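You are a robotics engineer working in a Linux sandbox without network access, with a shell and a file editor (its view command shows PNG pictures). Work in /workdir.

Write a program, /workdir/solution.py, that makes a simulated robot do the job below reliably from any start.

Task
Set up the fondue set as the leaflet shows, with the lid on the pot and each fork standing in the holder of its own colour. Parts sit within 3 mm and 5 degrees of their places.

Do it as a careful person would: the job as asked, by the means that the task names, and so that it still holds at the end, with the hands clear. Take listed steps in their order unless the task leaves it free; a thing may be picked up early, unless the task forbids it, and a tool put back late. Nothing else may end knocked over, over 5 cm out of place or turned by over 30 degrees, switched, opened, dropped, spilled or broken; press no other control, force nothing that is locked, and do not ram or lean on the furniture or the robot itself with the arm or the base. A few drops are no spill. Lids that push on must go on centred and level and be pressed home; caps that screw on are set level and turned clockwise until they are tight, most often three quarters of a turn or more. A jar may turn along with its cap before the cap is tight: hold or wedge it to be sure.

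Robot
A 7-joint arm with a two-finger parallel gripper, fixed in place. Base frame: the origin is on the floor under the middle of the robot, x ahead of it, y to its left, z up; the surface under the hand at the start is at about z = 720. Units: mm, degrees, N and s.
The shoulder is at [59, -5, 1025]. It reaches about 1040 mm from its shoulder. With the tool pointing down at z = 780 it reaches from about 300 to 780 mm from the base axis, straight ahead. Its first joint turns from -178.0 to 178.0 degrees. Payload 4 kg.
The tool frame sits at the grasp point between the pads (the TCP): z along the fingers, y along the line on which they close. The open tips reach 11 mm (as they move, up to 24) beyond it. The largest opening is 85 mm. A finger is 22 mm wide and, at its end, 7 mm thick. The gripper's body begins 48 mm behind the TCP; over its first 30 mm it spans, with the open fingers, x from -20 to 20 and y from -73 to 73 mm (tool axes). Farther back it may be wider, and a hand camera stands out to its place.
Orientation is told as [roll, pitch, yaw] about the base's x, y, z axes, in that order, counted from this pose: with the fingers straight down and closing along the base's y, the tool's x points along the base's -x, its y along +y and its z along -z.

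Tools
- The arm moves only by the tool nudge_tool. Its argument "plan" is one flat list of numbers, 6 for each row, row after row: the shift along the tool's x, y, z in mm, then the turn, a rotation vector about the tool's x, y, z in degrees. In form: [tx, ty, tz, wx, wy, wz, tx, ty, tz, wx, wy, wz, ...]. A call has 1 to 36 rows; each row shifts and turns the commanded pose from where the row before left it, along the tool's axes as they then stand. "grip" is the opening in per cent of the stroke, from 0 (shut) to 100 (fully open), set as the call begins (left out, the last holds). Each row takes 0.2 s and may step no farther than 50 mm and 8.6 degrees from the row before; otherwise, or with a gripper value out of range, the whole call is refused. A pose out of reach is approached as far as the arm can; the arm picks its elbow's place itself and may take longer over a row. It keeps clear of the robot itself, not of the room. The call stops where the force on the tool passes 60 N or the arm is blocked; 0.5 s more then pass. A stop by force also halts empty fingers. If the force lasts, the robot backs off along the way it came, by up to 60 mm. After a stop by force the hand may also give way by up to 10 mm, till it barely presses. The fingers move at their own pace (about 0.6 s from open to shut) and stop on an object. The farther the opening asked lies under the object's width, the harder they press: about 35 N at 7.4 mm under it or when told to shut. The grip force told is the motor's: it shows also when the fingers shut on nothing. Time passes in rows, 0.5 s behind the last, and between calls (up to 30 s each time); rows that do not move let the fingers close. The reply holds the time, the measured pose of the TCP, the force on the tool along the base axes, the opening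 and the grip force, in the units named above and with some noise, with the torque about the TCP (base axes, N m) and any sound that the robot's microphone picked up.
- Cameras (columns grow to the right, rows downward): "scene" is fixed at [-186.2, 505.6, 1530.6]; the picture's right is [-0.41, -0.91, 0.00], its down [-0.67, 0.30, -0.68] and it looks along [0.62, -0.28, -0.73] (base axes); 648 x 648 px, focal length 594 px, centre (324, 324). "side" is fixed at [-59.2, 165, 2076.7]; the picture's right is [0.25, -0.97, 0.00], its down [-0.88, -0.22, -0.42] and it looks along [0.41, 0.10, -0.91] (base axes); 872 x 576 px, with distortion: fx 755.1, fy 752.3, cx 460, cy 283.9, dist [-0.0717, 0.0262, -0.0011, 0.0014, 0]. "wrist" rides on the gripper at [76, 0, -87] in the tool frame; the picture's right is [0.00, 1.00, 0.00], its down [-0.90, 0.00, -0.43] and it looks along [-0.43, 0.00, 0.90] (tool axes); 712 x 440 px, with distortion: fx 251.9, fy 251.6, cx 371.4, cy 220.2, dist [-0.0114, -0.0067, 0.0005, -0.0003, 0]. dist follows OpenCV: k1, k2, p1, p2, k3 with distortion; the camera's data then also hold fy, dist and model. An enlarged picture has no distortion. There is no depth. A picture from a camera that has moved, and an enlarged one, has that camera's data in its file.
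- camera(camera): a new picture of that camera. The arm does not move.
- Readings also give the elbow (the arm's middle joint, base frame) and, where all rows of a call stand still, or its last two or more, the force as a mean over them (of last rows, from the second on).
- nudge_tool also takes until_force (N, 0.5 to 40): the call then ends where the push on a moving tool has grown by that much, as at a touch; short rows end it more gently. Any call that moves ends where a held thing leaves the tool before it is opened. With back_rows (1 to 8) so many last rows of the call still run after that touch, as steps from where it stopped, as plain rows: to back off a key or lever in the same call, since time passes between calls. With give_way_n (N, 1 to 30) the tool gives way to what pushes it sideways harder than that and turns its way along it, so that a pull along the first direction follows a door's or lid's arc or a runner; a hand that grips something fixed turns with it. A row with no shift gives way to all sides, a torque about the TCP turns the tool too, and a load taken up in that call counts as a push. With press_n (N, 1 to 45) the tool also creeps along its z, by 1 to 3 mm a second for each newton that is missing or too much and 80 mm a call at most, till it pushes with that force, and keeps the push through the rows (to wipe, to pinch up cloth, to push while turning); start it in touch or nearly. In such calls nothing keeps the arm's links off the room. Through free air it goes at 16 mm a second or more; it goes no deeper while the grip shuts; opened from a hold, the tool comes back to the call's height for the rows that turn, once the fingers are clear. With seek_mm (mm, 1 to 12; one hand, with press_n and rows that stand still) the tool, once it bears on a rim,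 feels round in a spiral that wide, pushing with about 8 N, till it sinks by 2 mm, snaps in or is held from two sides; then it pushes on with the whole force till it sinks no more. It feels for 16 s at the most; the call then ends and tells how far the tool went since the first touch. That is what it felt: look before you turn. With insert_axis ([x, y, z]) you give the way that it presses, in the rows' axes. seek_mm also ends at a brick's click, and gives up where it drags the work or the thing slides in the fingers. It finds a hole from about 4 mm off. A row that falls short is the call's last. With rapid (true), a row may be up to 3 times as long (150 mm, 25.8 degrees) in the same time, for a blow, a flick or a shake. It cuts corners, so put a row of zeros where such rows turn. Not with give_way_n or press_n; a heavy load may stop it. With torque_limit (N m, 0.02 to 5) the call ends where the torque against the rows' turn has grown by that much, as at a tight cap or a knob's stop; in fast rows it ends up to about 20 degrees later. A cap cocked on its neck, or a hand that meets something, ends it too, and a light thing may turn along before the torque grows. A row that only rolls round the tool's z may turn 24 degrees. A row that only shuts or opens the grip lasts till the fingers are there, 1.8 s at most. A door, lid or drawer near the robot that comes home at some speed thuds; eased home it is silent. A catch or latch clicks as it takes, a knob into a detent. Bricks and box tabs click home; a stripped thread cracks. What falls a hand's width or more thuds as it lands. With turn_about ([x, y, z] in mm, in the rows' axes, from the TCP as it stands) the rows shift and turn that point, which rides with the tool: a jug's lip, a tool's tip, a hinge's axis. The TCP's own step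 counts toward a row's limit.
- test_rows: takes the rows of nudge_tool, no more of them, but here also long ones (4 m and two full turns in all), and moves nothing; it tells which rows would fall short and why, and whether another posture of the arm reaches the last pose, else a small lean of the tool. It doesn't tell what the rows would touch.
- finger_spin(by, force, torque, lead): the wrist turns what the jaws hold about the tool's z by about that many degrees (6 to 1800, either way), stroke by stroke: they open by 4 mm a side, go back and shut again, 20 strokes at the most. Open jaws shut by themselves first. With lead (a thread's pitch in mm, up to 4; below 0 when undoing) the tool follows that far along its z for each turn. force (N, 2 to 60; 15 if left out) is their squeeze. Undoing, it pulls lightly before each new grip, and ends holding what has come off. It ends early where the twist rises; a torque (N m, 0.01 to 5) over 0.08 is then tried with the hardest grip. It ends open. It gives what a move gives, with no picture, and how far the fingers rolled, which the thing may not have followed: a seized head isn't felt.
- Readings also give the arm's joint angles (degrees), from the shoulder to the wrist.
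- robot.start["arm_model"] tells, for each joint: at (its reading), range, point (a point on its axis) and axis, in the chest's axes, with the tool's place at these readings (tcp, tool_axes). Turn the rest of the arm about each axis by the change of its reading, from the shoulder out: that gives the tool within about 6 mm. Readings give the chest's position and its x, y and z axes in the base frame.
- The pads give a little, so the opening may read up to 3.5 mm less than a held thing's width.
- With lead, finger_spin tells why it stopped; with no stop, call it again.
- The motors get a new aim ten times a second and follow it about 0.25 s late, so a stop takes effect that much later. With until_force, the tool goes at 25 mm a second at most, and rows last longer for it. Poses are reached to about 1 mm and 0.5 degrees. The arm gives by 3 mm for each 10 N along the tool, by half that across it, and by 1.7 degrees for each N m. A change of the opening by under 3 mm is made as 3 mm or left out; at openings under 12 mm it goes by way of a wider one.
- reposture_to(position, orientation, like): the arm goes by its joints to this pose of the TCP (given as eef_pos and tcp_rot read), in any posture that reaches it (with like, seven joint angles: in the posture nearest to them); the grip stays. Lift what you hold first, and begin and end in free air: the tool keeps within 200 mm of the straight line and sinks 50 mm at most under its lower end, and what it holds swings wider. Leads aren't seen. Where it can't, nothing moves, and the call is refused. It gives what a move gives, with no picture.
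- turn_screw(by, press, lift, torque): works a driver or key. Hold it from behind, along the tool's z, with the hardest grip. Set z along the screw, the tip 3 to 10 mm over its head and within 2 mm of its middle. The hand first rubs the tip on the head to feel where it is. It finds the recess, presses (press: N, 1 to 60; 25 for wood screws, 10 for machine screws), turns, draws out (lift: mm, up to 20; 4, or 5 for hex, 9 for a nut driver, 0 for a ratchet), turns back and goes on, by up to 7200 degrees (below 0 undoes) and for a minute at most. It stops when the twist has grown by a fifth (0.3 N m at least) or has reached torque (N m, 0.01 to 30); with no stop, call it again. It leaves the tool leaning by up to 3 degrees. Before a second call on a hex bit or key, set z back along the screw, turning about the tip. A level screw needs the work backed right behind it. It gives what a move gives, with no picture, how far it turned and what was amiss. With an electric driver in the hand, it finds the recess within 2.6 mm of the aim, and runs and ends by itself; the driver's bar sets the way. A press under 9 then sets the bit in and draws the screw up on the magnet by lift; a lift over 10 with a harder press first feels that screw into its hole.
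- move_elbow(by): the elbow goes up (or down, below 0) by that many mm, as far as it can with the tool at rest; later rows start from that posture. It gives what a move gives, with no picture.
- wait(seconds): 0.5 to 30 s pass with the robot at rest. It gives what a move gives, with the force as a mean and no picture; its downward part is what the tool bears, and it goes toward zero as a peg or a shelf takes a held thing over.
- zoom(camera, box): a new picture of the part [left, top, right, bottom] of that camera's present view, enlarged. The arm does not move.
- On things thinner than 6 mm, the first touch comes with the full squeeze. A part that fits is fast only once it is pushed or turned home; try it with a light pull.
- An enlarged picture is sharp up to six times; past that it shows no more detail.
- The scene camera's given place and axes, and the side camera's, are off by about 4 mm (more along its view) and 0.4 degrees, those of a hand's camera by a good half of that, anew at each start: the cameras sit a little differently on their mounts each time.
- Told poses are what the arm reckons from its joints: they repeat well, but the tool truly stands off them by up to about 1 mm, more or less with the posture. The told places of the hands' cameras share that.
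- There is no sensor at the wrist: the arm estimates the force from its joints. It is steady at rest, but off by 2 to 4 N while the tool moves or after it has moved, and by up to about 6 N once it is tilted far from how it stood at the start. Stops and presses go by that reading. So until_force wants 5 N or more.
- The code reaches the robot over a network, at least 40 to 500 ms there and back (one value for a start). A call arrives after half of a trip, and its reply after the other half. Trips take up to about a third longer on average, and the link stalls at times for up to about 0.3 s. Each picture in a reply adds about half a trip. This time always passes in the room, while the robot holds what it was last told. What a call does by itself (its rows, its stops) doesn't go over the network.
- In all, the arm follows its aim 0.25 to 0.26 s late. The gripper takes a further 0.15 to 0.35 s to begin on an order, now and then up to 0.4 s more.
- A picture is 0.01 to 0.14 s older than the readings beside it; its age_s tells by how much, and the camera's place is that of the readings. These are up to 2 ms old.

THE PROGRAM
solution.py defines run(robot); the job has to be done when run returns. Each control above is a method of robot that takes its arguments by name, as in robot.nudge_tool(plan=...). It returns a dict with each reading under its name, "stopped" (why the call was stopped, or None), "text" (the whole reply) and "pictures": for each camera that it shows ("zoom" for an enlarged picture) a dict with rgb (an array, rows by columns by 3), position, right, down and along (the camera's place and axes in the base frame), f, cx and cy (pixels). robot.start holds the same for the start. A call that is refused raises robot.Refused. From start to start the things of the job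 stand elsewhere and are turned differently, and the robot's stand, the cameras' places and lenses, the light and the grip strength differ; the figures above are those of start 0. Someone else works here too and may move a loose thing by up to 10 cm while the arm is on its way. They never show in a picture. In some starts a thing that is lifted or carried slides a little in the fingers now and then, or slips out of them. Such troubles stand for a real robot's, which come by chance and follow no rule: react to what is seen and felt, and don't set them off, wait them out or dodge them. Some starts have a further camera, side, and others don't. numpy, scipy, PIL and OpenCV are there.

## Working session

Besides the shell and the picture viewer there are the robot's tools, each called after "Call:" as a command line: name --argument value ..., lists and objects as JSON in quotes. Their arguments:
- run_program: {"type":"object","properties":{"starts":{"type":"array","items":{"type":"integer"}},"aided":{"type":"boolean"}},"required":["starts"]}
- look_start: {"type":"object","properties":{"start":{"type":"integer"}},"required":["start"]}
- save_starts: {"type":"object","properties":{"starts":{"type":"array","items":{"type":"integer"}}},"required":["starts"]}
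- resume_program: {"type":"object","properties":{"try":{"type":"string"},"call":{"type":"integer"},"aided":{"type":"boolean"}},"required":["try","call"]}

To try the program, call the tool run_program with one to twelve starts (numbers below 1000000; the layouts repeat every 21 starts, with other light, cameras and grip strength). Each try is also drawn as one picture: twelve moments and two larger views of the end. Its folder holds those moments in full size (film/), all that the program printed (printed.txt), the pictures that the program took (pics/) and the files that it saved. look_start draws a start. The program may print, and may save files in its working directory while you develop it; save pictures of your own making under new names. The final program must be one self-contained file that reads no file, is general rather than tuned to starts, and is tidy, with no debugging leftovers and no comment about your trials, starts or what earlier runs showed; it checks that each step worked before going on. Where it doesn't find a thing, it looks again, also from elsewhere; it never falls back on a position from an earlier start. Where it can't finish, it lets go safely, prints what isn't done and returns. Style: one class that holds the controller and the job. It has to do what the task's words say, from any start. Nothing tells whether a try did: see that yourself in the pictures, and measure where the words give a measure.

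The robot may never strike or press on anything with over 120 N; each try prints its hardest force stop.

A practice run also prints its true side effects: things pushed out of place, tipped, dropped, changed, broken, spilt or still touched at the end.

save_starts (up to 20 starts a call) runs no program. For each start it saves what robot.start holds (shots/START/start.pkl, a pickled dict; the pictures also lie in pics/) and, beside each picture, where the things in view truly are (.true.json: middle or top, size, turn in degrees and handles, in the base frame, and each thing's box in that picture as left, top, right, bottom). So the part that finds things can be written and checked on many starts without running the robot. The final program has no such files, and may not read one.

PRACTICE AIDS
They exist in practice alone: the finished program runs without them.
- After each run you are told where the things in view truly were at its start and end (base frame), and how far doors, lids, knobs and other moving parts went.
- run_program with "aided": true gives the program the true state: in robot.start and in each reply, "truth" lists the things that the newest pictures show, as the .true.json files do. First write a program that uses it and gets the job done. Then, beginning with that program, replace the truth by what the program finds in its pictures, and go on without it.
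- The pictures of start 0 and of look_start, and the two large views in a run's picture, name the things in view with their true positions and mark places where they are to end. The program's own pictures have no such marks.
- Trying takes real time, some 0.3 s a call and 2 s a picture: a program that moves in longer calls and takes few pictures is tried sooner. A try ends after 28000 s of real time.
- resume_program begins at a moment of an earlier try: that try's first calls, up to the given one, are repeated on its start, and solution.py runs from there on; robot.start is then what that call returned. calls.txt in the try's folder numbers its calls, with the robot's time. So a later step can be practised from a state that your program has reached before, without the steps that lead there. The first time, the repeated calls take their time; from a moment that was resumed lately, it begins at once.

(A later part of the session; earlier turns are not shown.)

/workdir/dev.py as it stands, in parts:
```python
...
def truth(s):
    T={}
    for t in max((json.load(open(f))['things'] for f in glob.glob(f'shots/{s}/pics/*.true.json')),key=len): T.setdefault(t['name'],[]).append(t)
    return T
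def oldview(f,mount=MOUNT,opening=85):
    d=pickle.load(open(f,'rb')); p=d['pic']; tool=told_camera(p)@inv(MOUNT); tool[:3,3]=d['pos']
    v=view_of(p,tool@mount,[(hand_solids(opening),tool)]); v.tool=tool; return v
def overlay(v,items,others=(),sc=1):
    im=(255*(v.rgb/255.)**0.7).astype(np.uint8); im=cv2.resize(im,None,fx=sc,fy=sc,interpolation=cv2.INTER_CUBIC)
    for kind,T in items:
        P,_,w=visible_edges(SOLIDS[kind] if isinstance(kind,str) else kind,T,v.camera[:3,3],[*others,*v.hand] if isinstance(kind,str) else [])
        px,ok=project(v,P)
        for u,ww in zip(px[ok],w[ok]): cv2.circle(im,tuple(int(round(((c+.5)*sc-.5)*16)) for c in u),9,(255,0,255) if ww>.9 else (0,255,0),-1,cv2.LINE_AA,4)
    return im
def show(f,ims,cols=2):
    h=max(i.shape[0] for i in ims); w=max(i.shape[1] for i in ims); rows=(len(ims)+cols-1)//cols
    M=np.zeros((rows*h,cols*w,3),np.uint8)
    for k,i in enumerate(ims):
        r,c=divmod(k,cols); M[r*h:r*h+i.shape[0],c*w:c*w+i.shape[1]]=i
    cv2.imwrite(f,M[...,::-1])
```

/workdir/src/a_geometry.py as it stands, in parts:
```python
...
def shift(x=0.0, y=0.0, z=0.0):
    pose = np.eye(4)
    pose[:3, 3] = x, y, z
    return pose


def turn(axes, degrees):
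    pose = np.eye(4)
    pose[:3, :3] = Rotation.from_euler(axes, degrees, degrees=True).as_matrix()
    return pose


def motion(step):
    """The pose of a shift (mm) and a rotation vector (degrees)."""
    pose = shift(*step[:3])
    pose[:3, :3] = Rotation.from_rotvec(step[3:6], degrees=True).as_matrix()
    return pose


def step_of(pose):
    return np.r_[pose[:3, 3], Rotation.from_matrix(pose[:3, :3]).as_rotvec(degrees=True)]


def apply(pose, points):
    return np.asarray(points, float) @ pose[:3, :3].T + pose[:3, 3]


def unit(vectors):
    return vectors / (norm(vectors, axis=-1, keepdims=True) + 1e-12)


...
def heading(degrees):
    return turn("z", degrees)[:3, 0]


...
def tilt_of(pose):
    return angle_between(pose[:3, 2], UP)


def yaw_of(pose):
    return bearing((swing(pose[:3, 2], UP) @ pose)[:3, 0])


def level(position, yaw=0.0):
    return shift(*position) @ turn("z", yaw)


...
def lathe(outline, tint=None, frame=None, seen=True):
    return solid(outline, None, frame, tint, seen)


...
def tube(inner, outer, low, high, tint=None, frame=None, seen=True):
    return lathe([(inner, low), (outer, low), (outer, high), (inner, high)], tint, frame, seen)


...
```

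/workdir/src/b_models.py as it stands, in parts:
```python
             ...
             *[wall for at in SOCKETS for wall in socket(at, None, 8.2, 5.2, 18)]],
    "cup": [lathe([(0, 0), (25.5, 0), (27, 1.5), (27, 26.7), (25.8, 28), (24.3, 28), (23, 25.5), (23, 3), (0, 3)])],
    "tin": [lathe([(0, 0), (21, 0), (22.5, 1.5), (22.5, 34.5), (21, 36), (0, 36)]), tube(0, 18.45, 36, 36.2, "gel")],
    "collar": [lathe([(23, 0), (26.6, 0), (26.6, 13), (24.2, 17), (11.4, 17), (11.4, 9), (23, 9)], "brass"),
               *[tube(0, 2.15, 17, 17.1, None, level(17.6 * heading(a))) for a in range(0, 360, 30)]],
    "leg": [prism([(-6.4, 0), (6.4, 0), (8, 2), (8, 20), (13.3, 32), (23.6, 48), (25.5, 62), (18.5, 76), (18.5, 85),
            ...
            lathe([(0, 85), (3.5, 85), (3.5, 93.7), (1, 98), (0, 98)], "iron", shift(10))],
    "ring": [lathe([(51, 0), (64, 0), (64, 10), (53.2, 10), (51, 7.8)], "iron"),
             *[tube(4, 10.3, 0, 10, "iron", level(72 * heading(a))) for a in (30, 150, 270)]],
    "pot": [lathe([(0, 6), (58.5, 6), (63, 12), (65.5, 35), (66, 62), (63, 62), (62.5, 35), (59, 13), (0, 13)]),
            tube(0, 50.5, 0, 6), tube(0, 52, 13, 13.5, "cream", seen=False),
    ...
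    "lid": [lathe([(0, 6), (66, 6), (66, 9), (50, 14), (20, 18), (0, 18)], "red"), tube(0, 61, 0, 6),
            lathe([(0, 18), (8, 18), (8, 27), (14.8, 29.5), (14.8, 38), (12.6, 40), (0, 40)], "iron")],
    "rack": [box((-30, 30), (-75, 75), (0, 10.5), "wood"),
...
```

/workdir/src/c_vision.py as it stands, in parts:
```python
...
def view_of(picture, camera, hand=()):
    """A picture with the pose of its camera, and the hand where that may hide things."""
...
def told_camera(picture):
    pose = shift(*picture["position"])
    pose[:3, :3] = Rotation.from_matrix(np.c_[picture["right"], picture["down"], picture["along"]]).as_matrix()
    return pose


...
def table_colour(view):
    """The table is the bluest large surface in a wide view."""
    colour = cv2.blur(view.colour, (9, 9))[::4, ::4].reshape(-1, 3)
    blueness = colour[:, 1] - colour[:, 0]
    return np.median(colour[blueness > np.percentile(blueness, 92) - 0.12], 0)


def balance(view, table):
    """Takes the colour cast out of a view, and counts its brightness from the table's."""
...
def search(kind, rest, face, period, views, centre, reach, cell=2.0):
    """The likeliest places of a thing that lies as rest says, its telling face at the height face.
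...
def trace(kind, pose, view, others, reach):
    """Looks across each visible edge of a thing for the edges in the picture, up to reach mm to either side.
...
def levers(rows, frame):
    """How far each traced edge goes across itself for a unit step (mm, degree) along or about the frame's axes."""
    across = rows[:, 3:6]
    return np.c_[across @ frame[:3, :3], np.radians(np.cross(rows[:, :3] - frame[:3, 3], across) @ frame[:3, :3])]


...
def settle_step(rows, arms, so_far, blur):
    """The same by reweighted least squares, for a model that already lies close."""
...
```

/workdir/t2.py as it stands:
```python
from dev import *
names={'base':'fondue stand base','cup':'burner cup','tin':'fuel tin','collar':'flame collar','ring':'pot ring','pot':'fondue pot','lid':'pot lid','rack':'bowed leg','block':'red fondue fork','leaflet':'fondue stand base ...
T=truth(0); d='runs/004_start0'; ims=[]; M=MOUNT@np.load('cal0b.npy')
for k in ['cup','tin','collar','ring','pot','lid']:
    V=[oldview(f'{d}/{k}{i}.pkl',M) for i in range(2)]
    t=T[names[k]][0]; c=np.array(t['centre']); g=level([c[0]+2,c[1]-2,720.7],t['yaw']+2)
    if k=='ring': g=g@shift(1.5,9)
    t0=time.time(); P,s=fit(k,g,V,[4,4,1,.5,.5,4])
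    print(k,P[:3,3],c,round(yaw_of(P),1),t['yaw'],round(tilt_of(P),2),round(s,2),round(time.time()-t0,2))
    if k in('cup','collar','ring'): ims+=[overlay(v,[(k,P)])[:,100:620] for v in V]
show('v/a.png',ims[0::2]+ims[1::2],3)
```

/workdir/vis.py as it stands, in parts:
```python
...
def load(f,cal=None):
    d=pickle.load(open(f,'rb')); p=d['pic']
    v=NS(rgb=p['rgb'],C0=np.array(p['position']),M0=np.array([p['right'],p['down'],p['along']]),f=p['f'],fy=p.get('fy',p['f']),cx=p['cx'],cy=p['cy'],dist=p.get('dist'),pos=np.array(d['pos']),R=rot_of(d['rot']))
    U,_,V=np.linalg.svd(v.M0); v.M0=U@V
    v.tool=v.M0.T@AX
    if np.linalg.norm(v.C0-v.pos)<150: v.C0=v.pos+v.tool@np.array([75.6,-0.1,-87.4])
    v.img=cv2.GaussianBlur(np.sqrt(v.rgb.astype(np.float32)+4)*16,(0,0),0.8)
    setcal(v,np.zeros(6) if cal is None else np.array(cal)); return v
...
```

View /workdir/v/a.png

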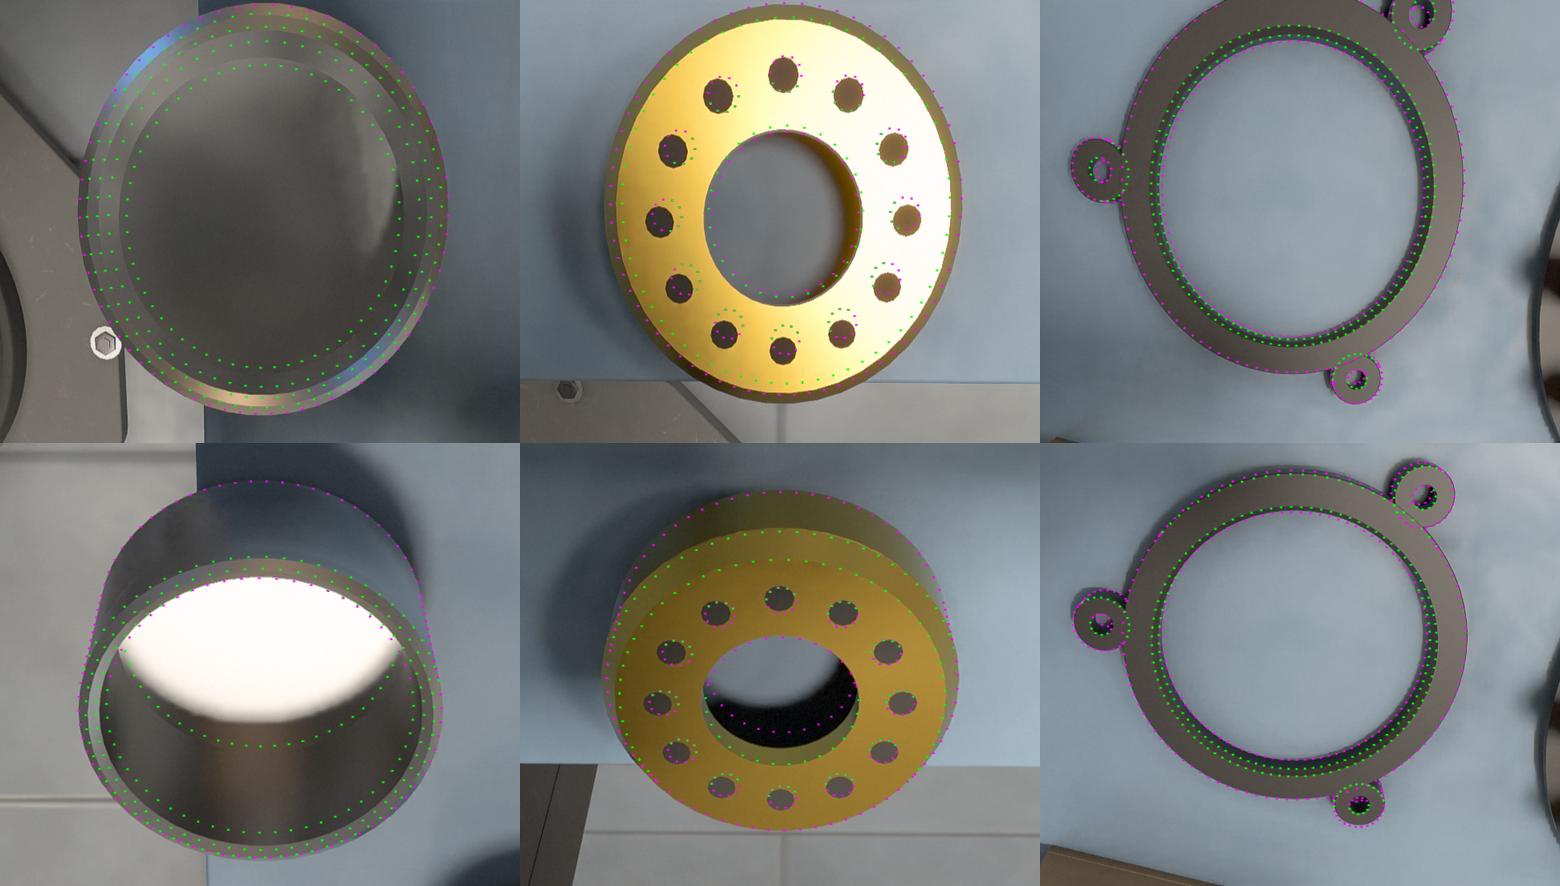

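```bash
cd /workdir && cat > t5.py <<'E'
from dev import *
# joint fit of pose and outline corners of a turned part
import copy
names={'cup':'burner cup','tin':'fuel tin','collar':'flame collar','ring':'pot ring','pot':'fondue pot','lid':'pot lid'}
T=truth(0); M=MOUNT@np.load('cal0b.npy')
def refine(k,make,p0,sig,V,g,rounds=(1.5,1.,.7,.5,.4,.3,.3)):
    p=np.array(p0,float); sig=np.array(sig,float); P=g
    for blur in rounds:
        SOLIDS[k]=make(p); rows=[];J=[]
        for v in V:
            r=trace(k,P,v,(),3); rows.append(r)
        rows=np.vstack(rows)
        # numeric derivative: nearest feature of the outline
        loc=apply(inv(P),rows[:,:3]); acr=rows[:,3:6]@P[:3,:3]
        def corners(q): return np.vstack([b.corners for b in make(q) if b.half is None and np.allclose(b.frame,np.eye(4))])
        c0=corners(p); rz=np.c_[np.hypot(loc[:,0],loc[:,1]),loc[:,2]]
        d=norm(rz[:,None]-c0[None],axis=2); i=d.argmin(1); on=d.min(1)<1e-3
        out=unit(loc*[1,1,0]); A=[]
        for j in range(len(p)):
            q=p.copy(); q[j]+=1e-3; dc=(corners(q)-c0)/1e-3
            A.append(on*(dc[i,0]*np.sum(out*acr,1)+dc[i,1]*acr[:,2])*sig[j])
        slack=np.array([3,3,.05,.02,.02,3]); arms=np.c_[levers(rows,P)*slack,np.array(A).T]
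        st=settle_step(rows,arms,np.r_[np.zeros(6),(p-p0)/sig],blur)
        P=P@motion(st[:6]*slack); p=p+st[6:]*sig
    SOLIDS[k]=make(p); return p,P
def views(k): return [oldview(f'runs/004_start0/{k}{i}.pkl',M) for i in range(2)]
def guess(k):
    t=T[names[k]][0]; c=t['centre']; g=level([c[0]+.4,c[1]+.4,720.7],t['yaw'])
    return g@shift(1.5,9) if k=='ring' else g
ims=[]
jobs={'collar':(lambda p:[lathe([(23,0),(p[0],0),(p[1],p[2]),(p[3],p[4]),(p[5],p[4]),(p[5],p[6]),(23,p[6])],'brass')],[26.6,26.6,13,25,17,11.8,13],[.5,.5,2,1,2,1,2]),
 'cup':(lambda p:[lathe([(0,0),(25.5,0),(p[0],p[1]),(p[0],p[2]),(p[3],p[4]),(p[5],p[4]),(p[6],p[7]),(p[6],p[8]),(0,p[8])])],[27,1.5,26.7,25.8,28,24.3,23,25.5,3],[.5,1,1,1,1,1,1,1,2]),
 'tin':(lambda p:[lathe([(0,0),(21,0),(p[0],p[1]),(p[0],p[2]),(p[3],p[4]),(0,p[4])]),tube(0,p[5],36,p[6],'gel')],[22.5,1.5,34.5,21,36,18.45,36.2],[.5,1,1,1,1,1,1]),
 'ring':(lambda p:[lathe([(p[0],0),(p[1],0),(p[1],p[2]),(p[3],p[2]),(p[0],p[4])],'iron')]+SOLIDS['ring'][1:],[51,64,10,53.2,7.8],[1,1,1,1,1]),
 'pot':(lambda p:[lathe([(0,6),(58.5,6),(63,12),(65.5,35),(p[0],p[1]),(p[2],p[1]),(62.5,35),(p[3],p[4]),(0,p[4])])]+SOLIDS['pot'][1:],[66,62,63,59,13],[1,1,1,2,2]),
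 'lid':(lambda p:[lathe([(0,6),(p[0],6),(p[0],p[1]),(50,14),(20,18),(0,18)],'red'),tube(0,61,0,6),lathe([(0,18),(8,18),(8,27),(p[2],p[3]),(p[2],p[4]),(p[5],p[6]),(0,p[6])],'iron')],[66,9,14.8,29.5,38,12.6,40],[1,1,1,1,1,1,1])}
for k,(mk,p0,sig) in jobs.items():
    V=views(k); p,P=refine(k,mk,p0,sig,V,guess(k)); print(k,p,P[:3,3],yaw_of(P).round(1),fit(k,P,V,[1,1,1,.5,.5,2],reach=2)[1].round(2))
    if k in('collar','cup'): ims+=[overlay(v,[(k,P)])[:,100:620] for v in V]
show('v/a.png',ims,2)
E
python3 t5.py
```

```text
collar [27.12 25.99 11.6  24.93 17.3  12.02 12.96] [386.23 113.42 720.7 ] 76.0 0.81
cup [26.96  1.53 26.7  27.04 27.74 23.98 23.99 25.5   3.58] [179.5  298.02 720.71] -131.0 0.72
tin [22.64  2.8  33.32 20.89 36.29 18.32 36.54] [272.42 278.55 720.89] -45.0 0.82
ring [51.56 64.75  9.25 53.65  7.7 ] [345.96 491.73 720.51] -22.9 0.5
pot [65.87 62.28 63.   60.   12.78] [706.7  185.36 720.43] 52.8 0.71
lid [65.95  8.7  14.8  28.76 37.5  12.43 41.15] [563.17  28.45 720.79] -28.0 0.81
```

View /workdir/v/a.png

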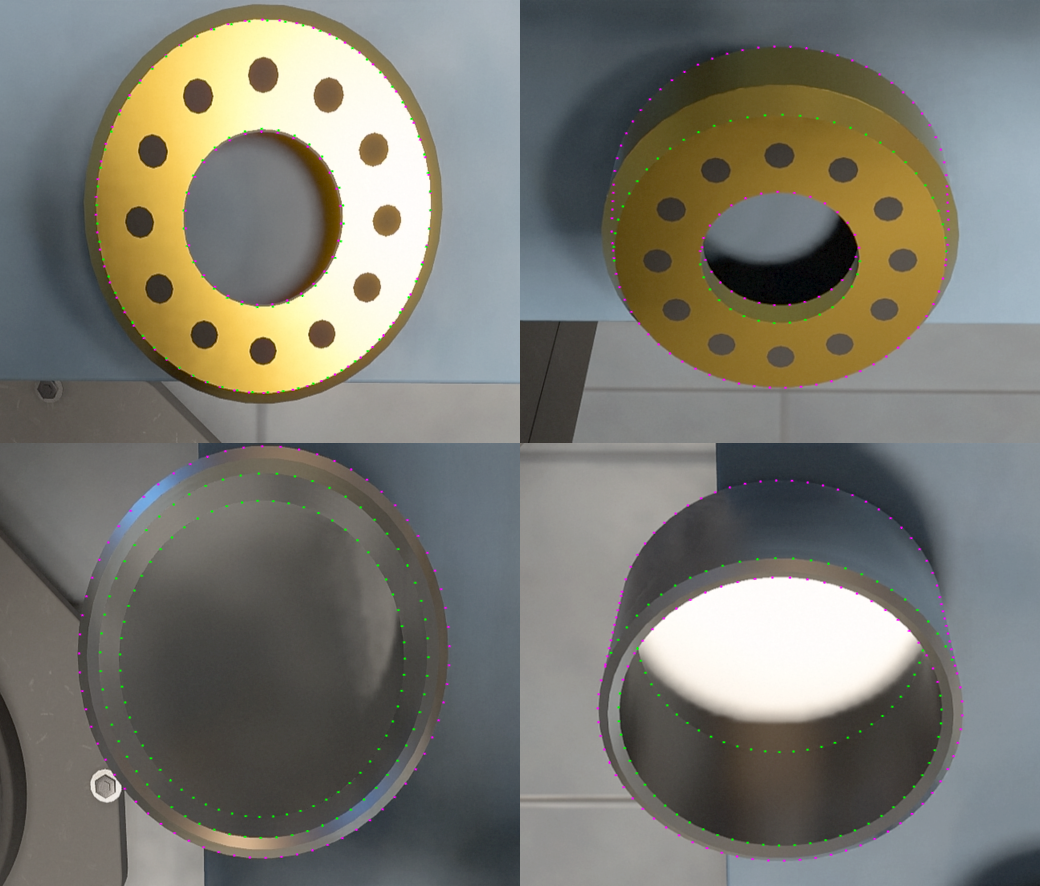

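```bash
cd /workdir && python3 - <<'E'
s=open('src/b_models.py').read()
s=s.replace('[(23, 0), (26.6, 0), (26.6, 13), (24.2, 17), (11.4, 17), (11.4, 9), (23, 9)]','[(23, 0), (26.7, 0), (26.7, 9.8), (25, 17.2), (12, 17.2), (12, 13), (23, 13)]')
s=s.replace('tube(0, 2.15, 17, 17.1, None, level(17.6 * heading(a)))','tube(0, 2.15, 17.2, 17.3, None, level(18.3 * heading(a)))')
s=s.replace('[(0, 0), (25.5, 0), (27, 1.5), (27, 26.7), (25.8, 28), (24.3, 28), (23, 25.5), (23, 3), (0, 3)]','[(0, 0), (25.5, 0), (27, 1.5), (27, 26.5), (25.5, 27.8), (24, 27.8), (24, 3.5), (0, 3.5)]')
s=s.replace('[(0, 0), (21, 0), (22.5, 1.5), (22.5, 34.5), (21, 36), (0, 36)]), tube(0, 18.45, 36, 36.2, "gel")','[(0, 0), (20.8, 0), (22.6, 2.6), (22.6, 33.4), (20.8, 36.2), (0, 36.2)]),\n            tube(0, 18.35, 36.2, 36.5, "gel")')
s=s.replace('(14.8, 29.5), (14.8, 38), (12.6, 40), (0, 40)','(14.8, 29), (14.8, 37.5), (12.5, 40.6), (0, 40.6)')
s=s.replace('(59, 13), (0, 13)]','(60, 13), (0, 13)]')
s=s.replace('[(51, 0), (64, 0), (64, 10), (53.2, 10), (51, 7.8)]','[(51.4, 0), (64.5, 0), (64.5, 9.8), (53.6, 9.8), (51.4, 7.6)]')
open('src/b_models.py','w').write(s)
E
python3 t2.py
cat > t6.py <<'E'
from dev import *
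for s in range(20):
    st=pickle.load(open(f'shots/{s}/start.pkl','rb')); B=np.array(truth(s)['fondue stand base'][0]['centre']); out=[]; t0=time.time()
    for cam in('scene','side'):
        p=st['pictures'][cam]; v=view_of(p,told_camera(p)); balance(v,table_colour(v))
        c=search('base',shift(z=720),729,0,[v],(300,0),640,4.)
        c=[(a,P) for a,P in c if 330<norm(P[:2,3]-[60,0])<720]
        out.append(cam+' '+' '.join(f'{a:.2f}@{norm(P[:2,3]-B[:2]):.0f}' for a,P in c[:3]))
    print(s,*out,round(time.time()-t0,1),sep=' | ')
E
python3 t6.py
```

```text
cup [179.48 298.06 721.41] [179. 298. 734.] -129.0 -131.0 0.11 0.62 0.07
tin [272.43 278.52 721.04] [272. 278. 738.] -43.0 -45.0 0.1 0.82 0.08
collar [386.34 113.53 720.98] [386. 113. 728.] 75.7 76.0 0.49 0.74 0.13
ring [346.33 491.49 719.93] [342. 484. 725.] -22.8 -23.0 0.34 0.5 0.1
pot [706.68 185.39 720.43] [706. 185. 751.] 52.8 53.0 0.12 0.7 0.1
lid [563.17  28.46 720.51] [563.  28. 740.] -26.0 -28.0 0.19 0.8 0.08
0 | scene 0.43@5 0.13@229 | side 0.41@5 0.18@222 0.14@436 | 0.2
1 | scene 0.38@8 0.13@207 | side 0.35@9 0.12@234 | 0.1
2 | scene 0.42@12 0.14@201 0.14@229 | side 0.45@12 0.18@226 0.17@457 | 0.1
3 | scene 0.45@9 0.13@74 0.12@49 | side 0.32@5 | 0.1
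4 | scene 0.40@3 0.11@181 0.11@52 | side 0.41@6 0.14@416 | 0.1
5 | scene 0.46@10 0.10@99 | side 0.24@3 0.14@183 0.12@175 | 0.1
6 | scene 0.41@5 0.15@206 0.12@71 | side 0.42@7 0.19@203 0.10@61 | 0.1
7 | scene 0.40@8 0.16@198 0.15@238 | side 0.44@9 | 0.1
8 | scene 0.39@11 0.22@444 0.15@408 | side 0.39@6 | 0.1
9 | scene 0.33@8 0.14@255 0.11@96 | side 0.46@2 0.10@396 0.10@186 | 0.1
10 | scene 0.45@7 0.14@473 | side 0.45@10 | 0.1
11 | scene 0.42@13 0.15@185 0.15@185 | side 0.30@9 0.17@185 | 0.1
12 | scene 0.39@9 0.15@192 | side 0.45@9 0.14@773 0.14@207 | 0.1
13 | scene 0.40@21 0.11@98 0.11@71 | side 0.44@4 | 0.1
14 | scene 0.40@9 0.11@58 0.11@84 | side 0.30@2 | 0.1
15 | scene 0.36@6 0.14@164 | side 0.44@8 0.12@244 0.11@99 | 0.1
16 | scene 0.42@7 | side 0.46@4 | 0.1
17 | scene 0.45@11 0.13@98 0.11@55 | side 0.46@6 0.11@853 | 0.1
18 | scene 0.35@10 0.10@201 0.08@96 | side 0.22@8 | 0.1
19 | scene 0.40@11 0.15@378 0.14@201 | side 0.34@3 0.20@739 0.18@791 | 0.1
```

```bash
cd /workdir && cat > t7.py <<'E'
from dev import *
T=truth(0); M=MOUNT@np.load('cal0b.npy'); ims=[]
V=[oldview(f'runs/004_start0/leg{i}.pkl',M) for i in range(2)]+[oldview('runs/007_start0/leg_above.pkl',M,35),oldview('runs/007_start0/leg_pre.pkl',M,35)]
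c=np.mean([t['centre'] for t in T['bowed leg']],0)
g=level([c[0],c[1],720.7],40)@shift(-12)
legs=lambda R,a=0:[R@p@turn('z',a)@turn('y',4) for p in POCKETS]
R,s=fit('rack',g,V,[4,4,.3,.1,.1,3],[(SOLIDS['leg'],p) for p in legs(g)]); print(R[:3,3],yaw_of(R),s)
for a in(0,180):
  L=[]
  for p in legs(R,a):
    P,s=fit('leg',p,V,[1,.7,1,1.5,3,2],[(SOLIDS['rack'],R)]); print(a,step_of(inv(p)@P),round(s,2),apply(P,[8.75,0,49]))
    L.append(P)
  if a==0: ims+=[overlay(v,[('leg',P) for P in L]+[('rack',R)],[(SOLIDS['rack'],R)]) for v in V]
print([t['centre'] for t in T['bowed leg']])
show('v/a.png',ims,2)
E
python3 t7.py
```

```text
[467.26 576.66 720.29] 40.151140803308586 0.6108982296658284
0 [-0.1   0.39  1.25  0.08 -0.04 -2.44] 0.56 [510.01 544.67 780.86]
0 [-0.33  0.31  0.69  0.1   0.04 -0.82] 0.59 [476.23 584.41 780.27]
0 [-0.83  0.31  0.42  0.17  0.36  0.29] 0.55 [442.45 624.07 779.93]
180 [-0.08  0.03  0.13  0.77 -3.36 -0.48] 0.03 [493.23 531.49 780.34]
180 [-0.01  0.4   1.    0.82 -2.82 -0.6 ] 0.11 [459.46 570.62 781.08]
180 [-0.21 -0.14 -0.99 -0.83 -2.44 -0.02] 0.13 [426.55 609.65 779.02]
[[443.0, 624.0, 781.0], [476.0, 584.0, 781.0], [510.0, 545.0, 781.0]]
```

View /workdir/v/a.png

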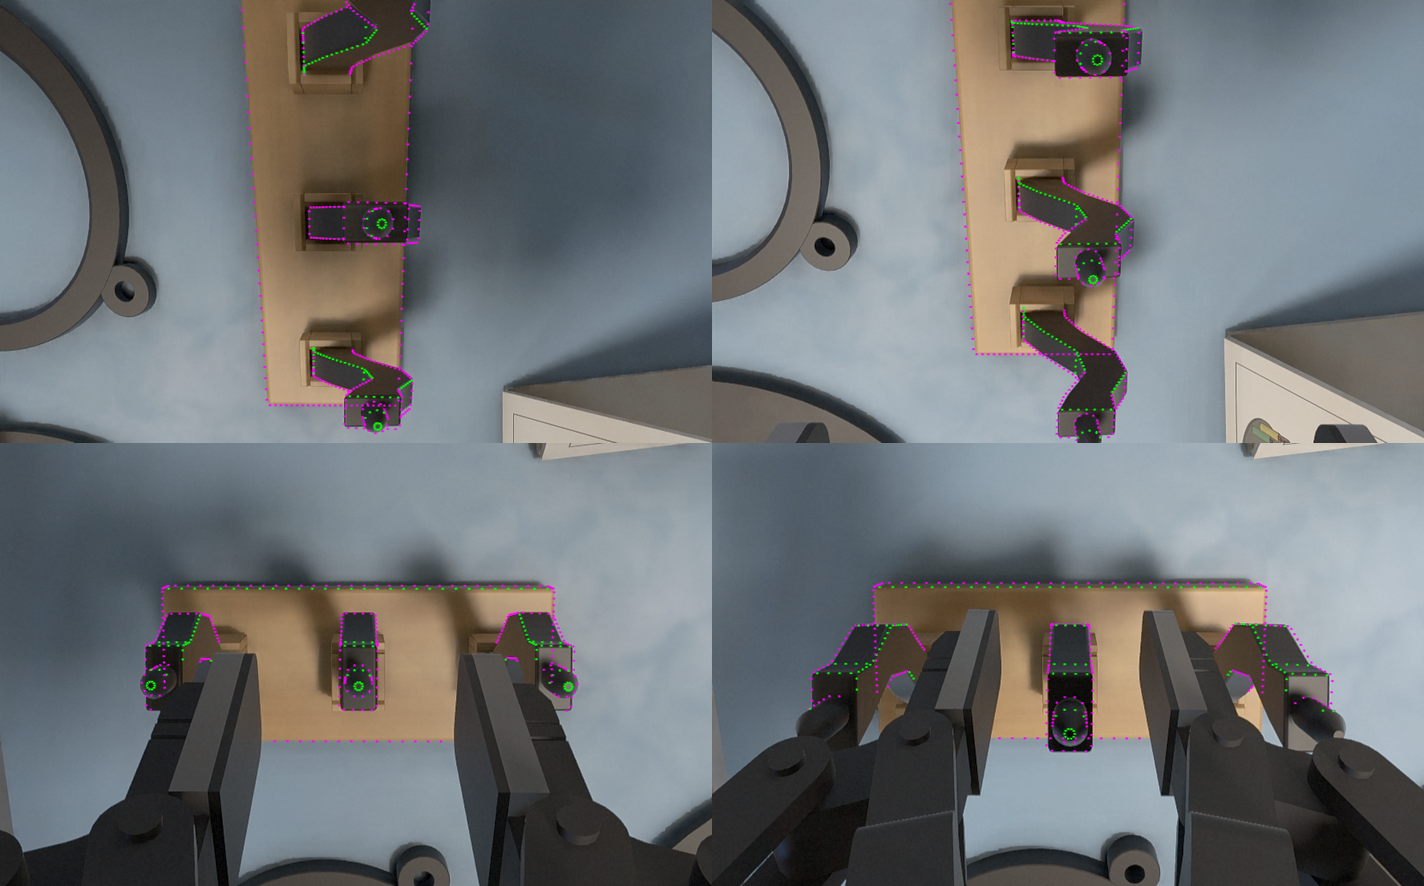

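```bash
cd /workdir && cat >> t7.py <<'E'
print('---- in hand'); ims=[]
got=oldview('runs/007_start0/leg_got.pkl',M,10)
P0=fit('leg',legs(R)[1],V,[1,.7,1,1.5,3,2],[(SOLIDS['rack'],R)])[0]
G=inv(got.tool)@P0; print(step_of(G))
for n in['got','up','at-15','at105','at-135']:
    v=oldview(f'runs/007_start0/leg_{n}.pkl',M,10)
    for off in([0,0,0,0,0,0],[2,0,-3,0,3,0],[-2,0,3,0,-4,0]):
        P,s=fit('leg',v.tool@motion(off)@G,[v],[3,.5,4,.7,5,.7],frame=v.tool,reach=8)
        H=inv(v.tool)@P; print(n,off,step_of(H@inv(G)),'foot',H[:3,3]-G[:3,3],round(s,2))
    if n!='got': ims.append(overlay(v,[('leg',P)])[:,180:540])
show('v/a.png',ims,4)
E
python3 t7.py | sed -n '/in hand/,$p'
```

```text
---- in hand
[-48.18  -0.23  75.95 175.92   0.84  37.14]
got [0, 0, 0, 0, 0, 0] [ 1.09  0.56 -1.44 -0.36 -0.17 -0.16] foot [ 0.87  1.17 -1.58] 0.53
got [2, 0, -3, 0, 3, 0] [ 1.38  0.6  -1.72 -0.27 -0.3  -0.08] foot [ 0.98  1.02 -1.97] 0.53
got [-2, 0, 3, 0, -4, 0] [-0.69  0.47  0.22 -0.46  0.69 -0.28] foot [0.23 1.32 0.8 ] 0.54
up [0, 0, 0, 0, 0, 0] [ 0.98  0.56 -1.35 -0.16 -0.08 -0.44] foot [ 0.87  1.14 -1.42] 0.57
up [2, 0, -3, 0, 3, 0] [ 2.46  0.69 -2.93  0.07  0.78 -0.36] foot [ 3.5   0.9  -2.29] 0.57
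up [-2, 0, 3, 0, -4, 0] [-0.99  0.41  0.4  -0.44  2.21  0.32] foot [1.98 0.74 2.2 ] 0.57
at-15 [0, 0, 0, 0, 0, 0] [-0.42  0.33 -0.13 -0.59  0.7   0.45] foot [0.52 0.74 0.46] 0.61
at-15 [2, 0, -3, 0, 3, 0] [ 0.02  0.39 -0.56 -0.45  0.3  -0.63] foot [ 0.43  1.53 -0.31] 0.61
at-15 [-2, 0, 3, 0, -4, 0] [-0.19  0.39 -0.39 -0.5   1.16 -0.59] foot [1.36 1.55 0.56] 0.61
at105 [0, 0, 0, 0, 0, 0] [-0.26  0.58 -0.3   0.41  1.23 -0.3 ] foot [1.38 0.28 0.71] 0.55
at105 [2, 0, -3, 0, 3, 0] [ 2.63 -0.38 -2.97 -0.26 -0.09 -0.45] foot [ 2.52  0.34 -3.05] 0.51
at105 [-2, 0, 3, 0, -4, 0] [-0.35  0.57 -0.2   0.38  1.26 -0.34] foot [1.33 0.34 0.84] 0.55
at-135 [0, 0, 0, 0, 0, 0] [-0.14  0.01 -0.26  0.08  0.32  0.08] foot [ 0.29 -0.16  0.  ] 0.53
at-135 [2, 0, -3, 0, 3, 0] [ 1.83 -0.25 -1.88 -0.32 -0.94 -0.33] foot [ 0.59  0.45 -2.68] 0.53
at-135 [-2, 0, 3, 0, -4, 0] [ 1.48 -0.22 -1.53 -0.3  -0.77 -0.3 ] foot [ 0.46  0.43 -2.19] 0.53
```

View /workdir/v/a.png

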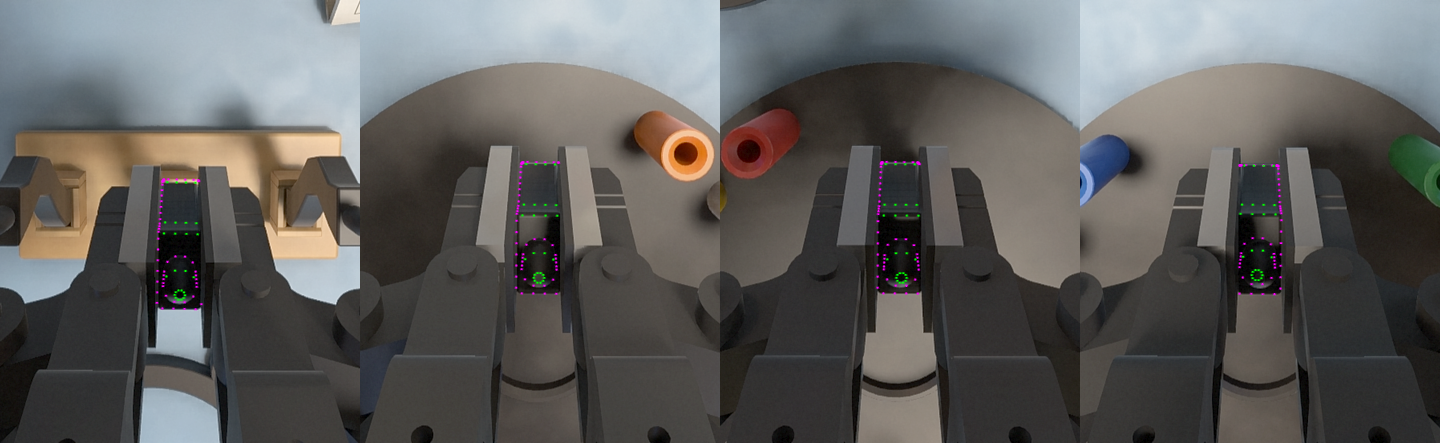

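```bash
cd /workdir && cat > t8.py <<'E'
from dev import *
st=pickle.load(open('shots/0/start.pkl','rb')); print([j['range'] for j in st['arm_model']['joints']] if 'joints' in st['arm_model'] else st['arm_model'])
T=truth(0); M=MOUNT@np.load('cal0b.npy'); ims=[]
V=[oldview(f'runs/007_start0/forks{i}.pkl',M) for i in range(3)]+[oldview(f'runs/004_start0/fork{i}.pkl',M) for i in range(2)]
F={k.split()[0]:np.array(v[0]['centre']) for k,v in T.items() if 'fork' in k}
c=np.mean(list(F.values()),0)
g=level([c[0]+4,c[1]+4,720.7],-45)
B,s=fit('block',g,V[:3],[4,4,.3,.1,.1,3]); print(B[:3,3],yaw_of(B),s)
L=[]
for h in BLOCK_HOLES:
    fr=B@h@shift(z=-20); P,s=fit('fork',B@h@shift(z=-40),V[:3],[.7,.7,.7,3.5,3.5,.01],[(SOLIDS['block'],B)],frame=fr,reach=16)
    m=apply(P,[0,0,82.5]); n=min(F,key=lambda k:norm(F[k]-m)); print(n,m-F[n],P[:3,3],tilt_of(P).round(1),round(s,2)); L.append(P)
show('v/a.png',[overlay(v,[('fork',P) for P in L]+[('block',B)],[(SOLIDS['block'],B)]) for v in V[:4]],2)
E
python3 t8.py
```

```text
{'at': [-5.94, 29.44, -42.44, 66.75, 19.36, 90.57, 147.6], 'range': [[-175.0, 175.0], [-126.0, 126.0], [-175.0, 175.0], [2.0, 145.0], [-175.0, 175.0], [-117.0, 117.0], [-175.0, 175.0]], 'point': [[60.0, 0.0, -128.4], [59.4, -5.3, 0.0], [161.6, -22.4, 183.2], [261.2, -28.0, 368.5], [434.0, 88.6, 372.9], [523.4, 145.5, 374.0], [523.4, 145.7, 206.5]], 'axis': [[0.0, 0.0, 1.0], [0.1035, 0.9946, 0.0], [-0.4889, 0.0509, -0.8709], [-0.5081, 0.7949, 0.3317], [-0.8445, -0.5354, -0.0106], [-0.5354, 0.8446, 0.0002], [-0.0004, -0.0005, 1.0]], 'slides': [False, False, False, False, False, False, False], 'tcp': [523.4, 145.8, 64.5], 'tool_axes': [[-1.0, 0.0004, -0.0004], [0.0004, 1.0, 0.0005], [0.0004, 0.0005, -1.0]]}
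[230.59 395.88 720.58] -45.14619167724095 0.6064351424726415
yellow [-0.27 -0.33  1.1 ] [185.46 411.28 726.86] 4.6 0.46
orange [-0.17 -0.14  0.41] [216.84 442.83 726.21] 4.9 0.6
blue [0.3  0.15 0.66] [216.04 380.75 726.43] 4.6 0.57
red [0.42 0.43 0.76] [247.16 412.11 726.53] 4.6 0.58
white [ 0.66 -0.26  0.79] [246.41 350.42 726.56] 4.6 0.59
green [ 0.62 -0.42  0.37] [277.3  381.31 726.14] 4.6 0.62
```

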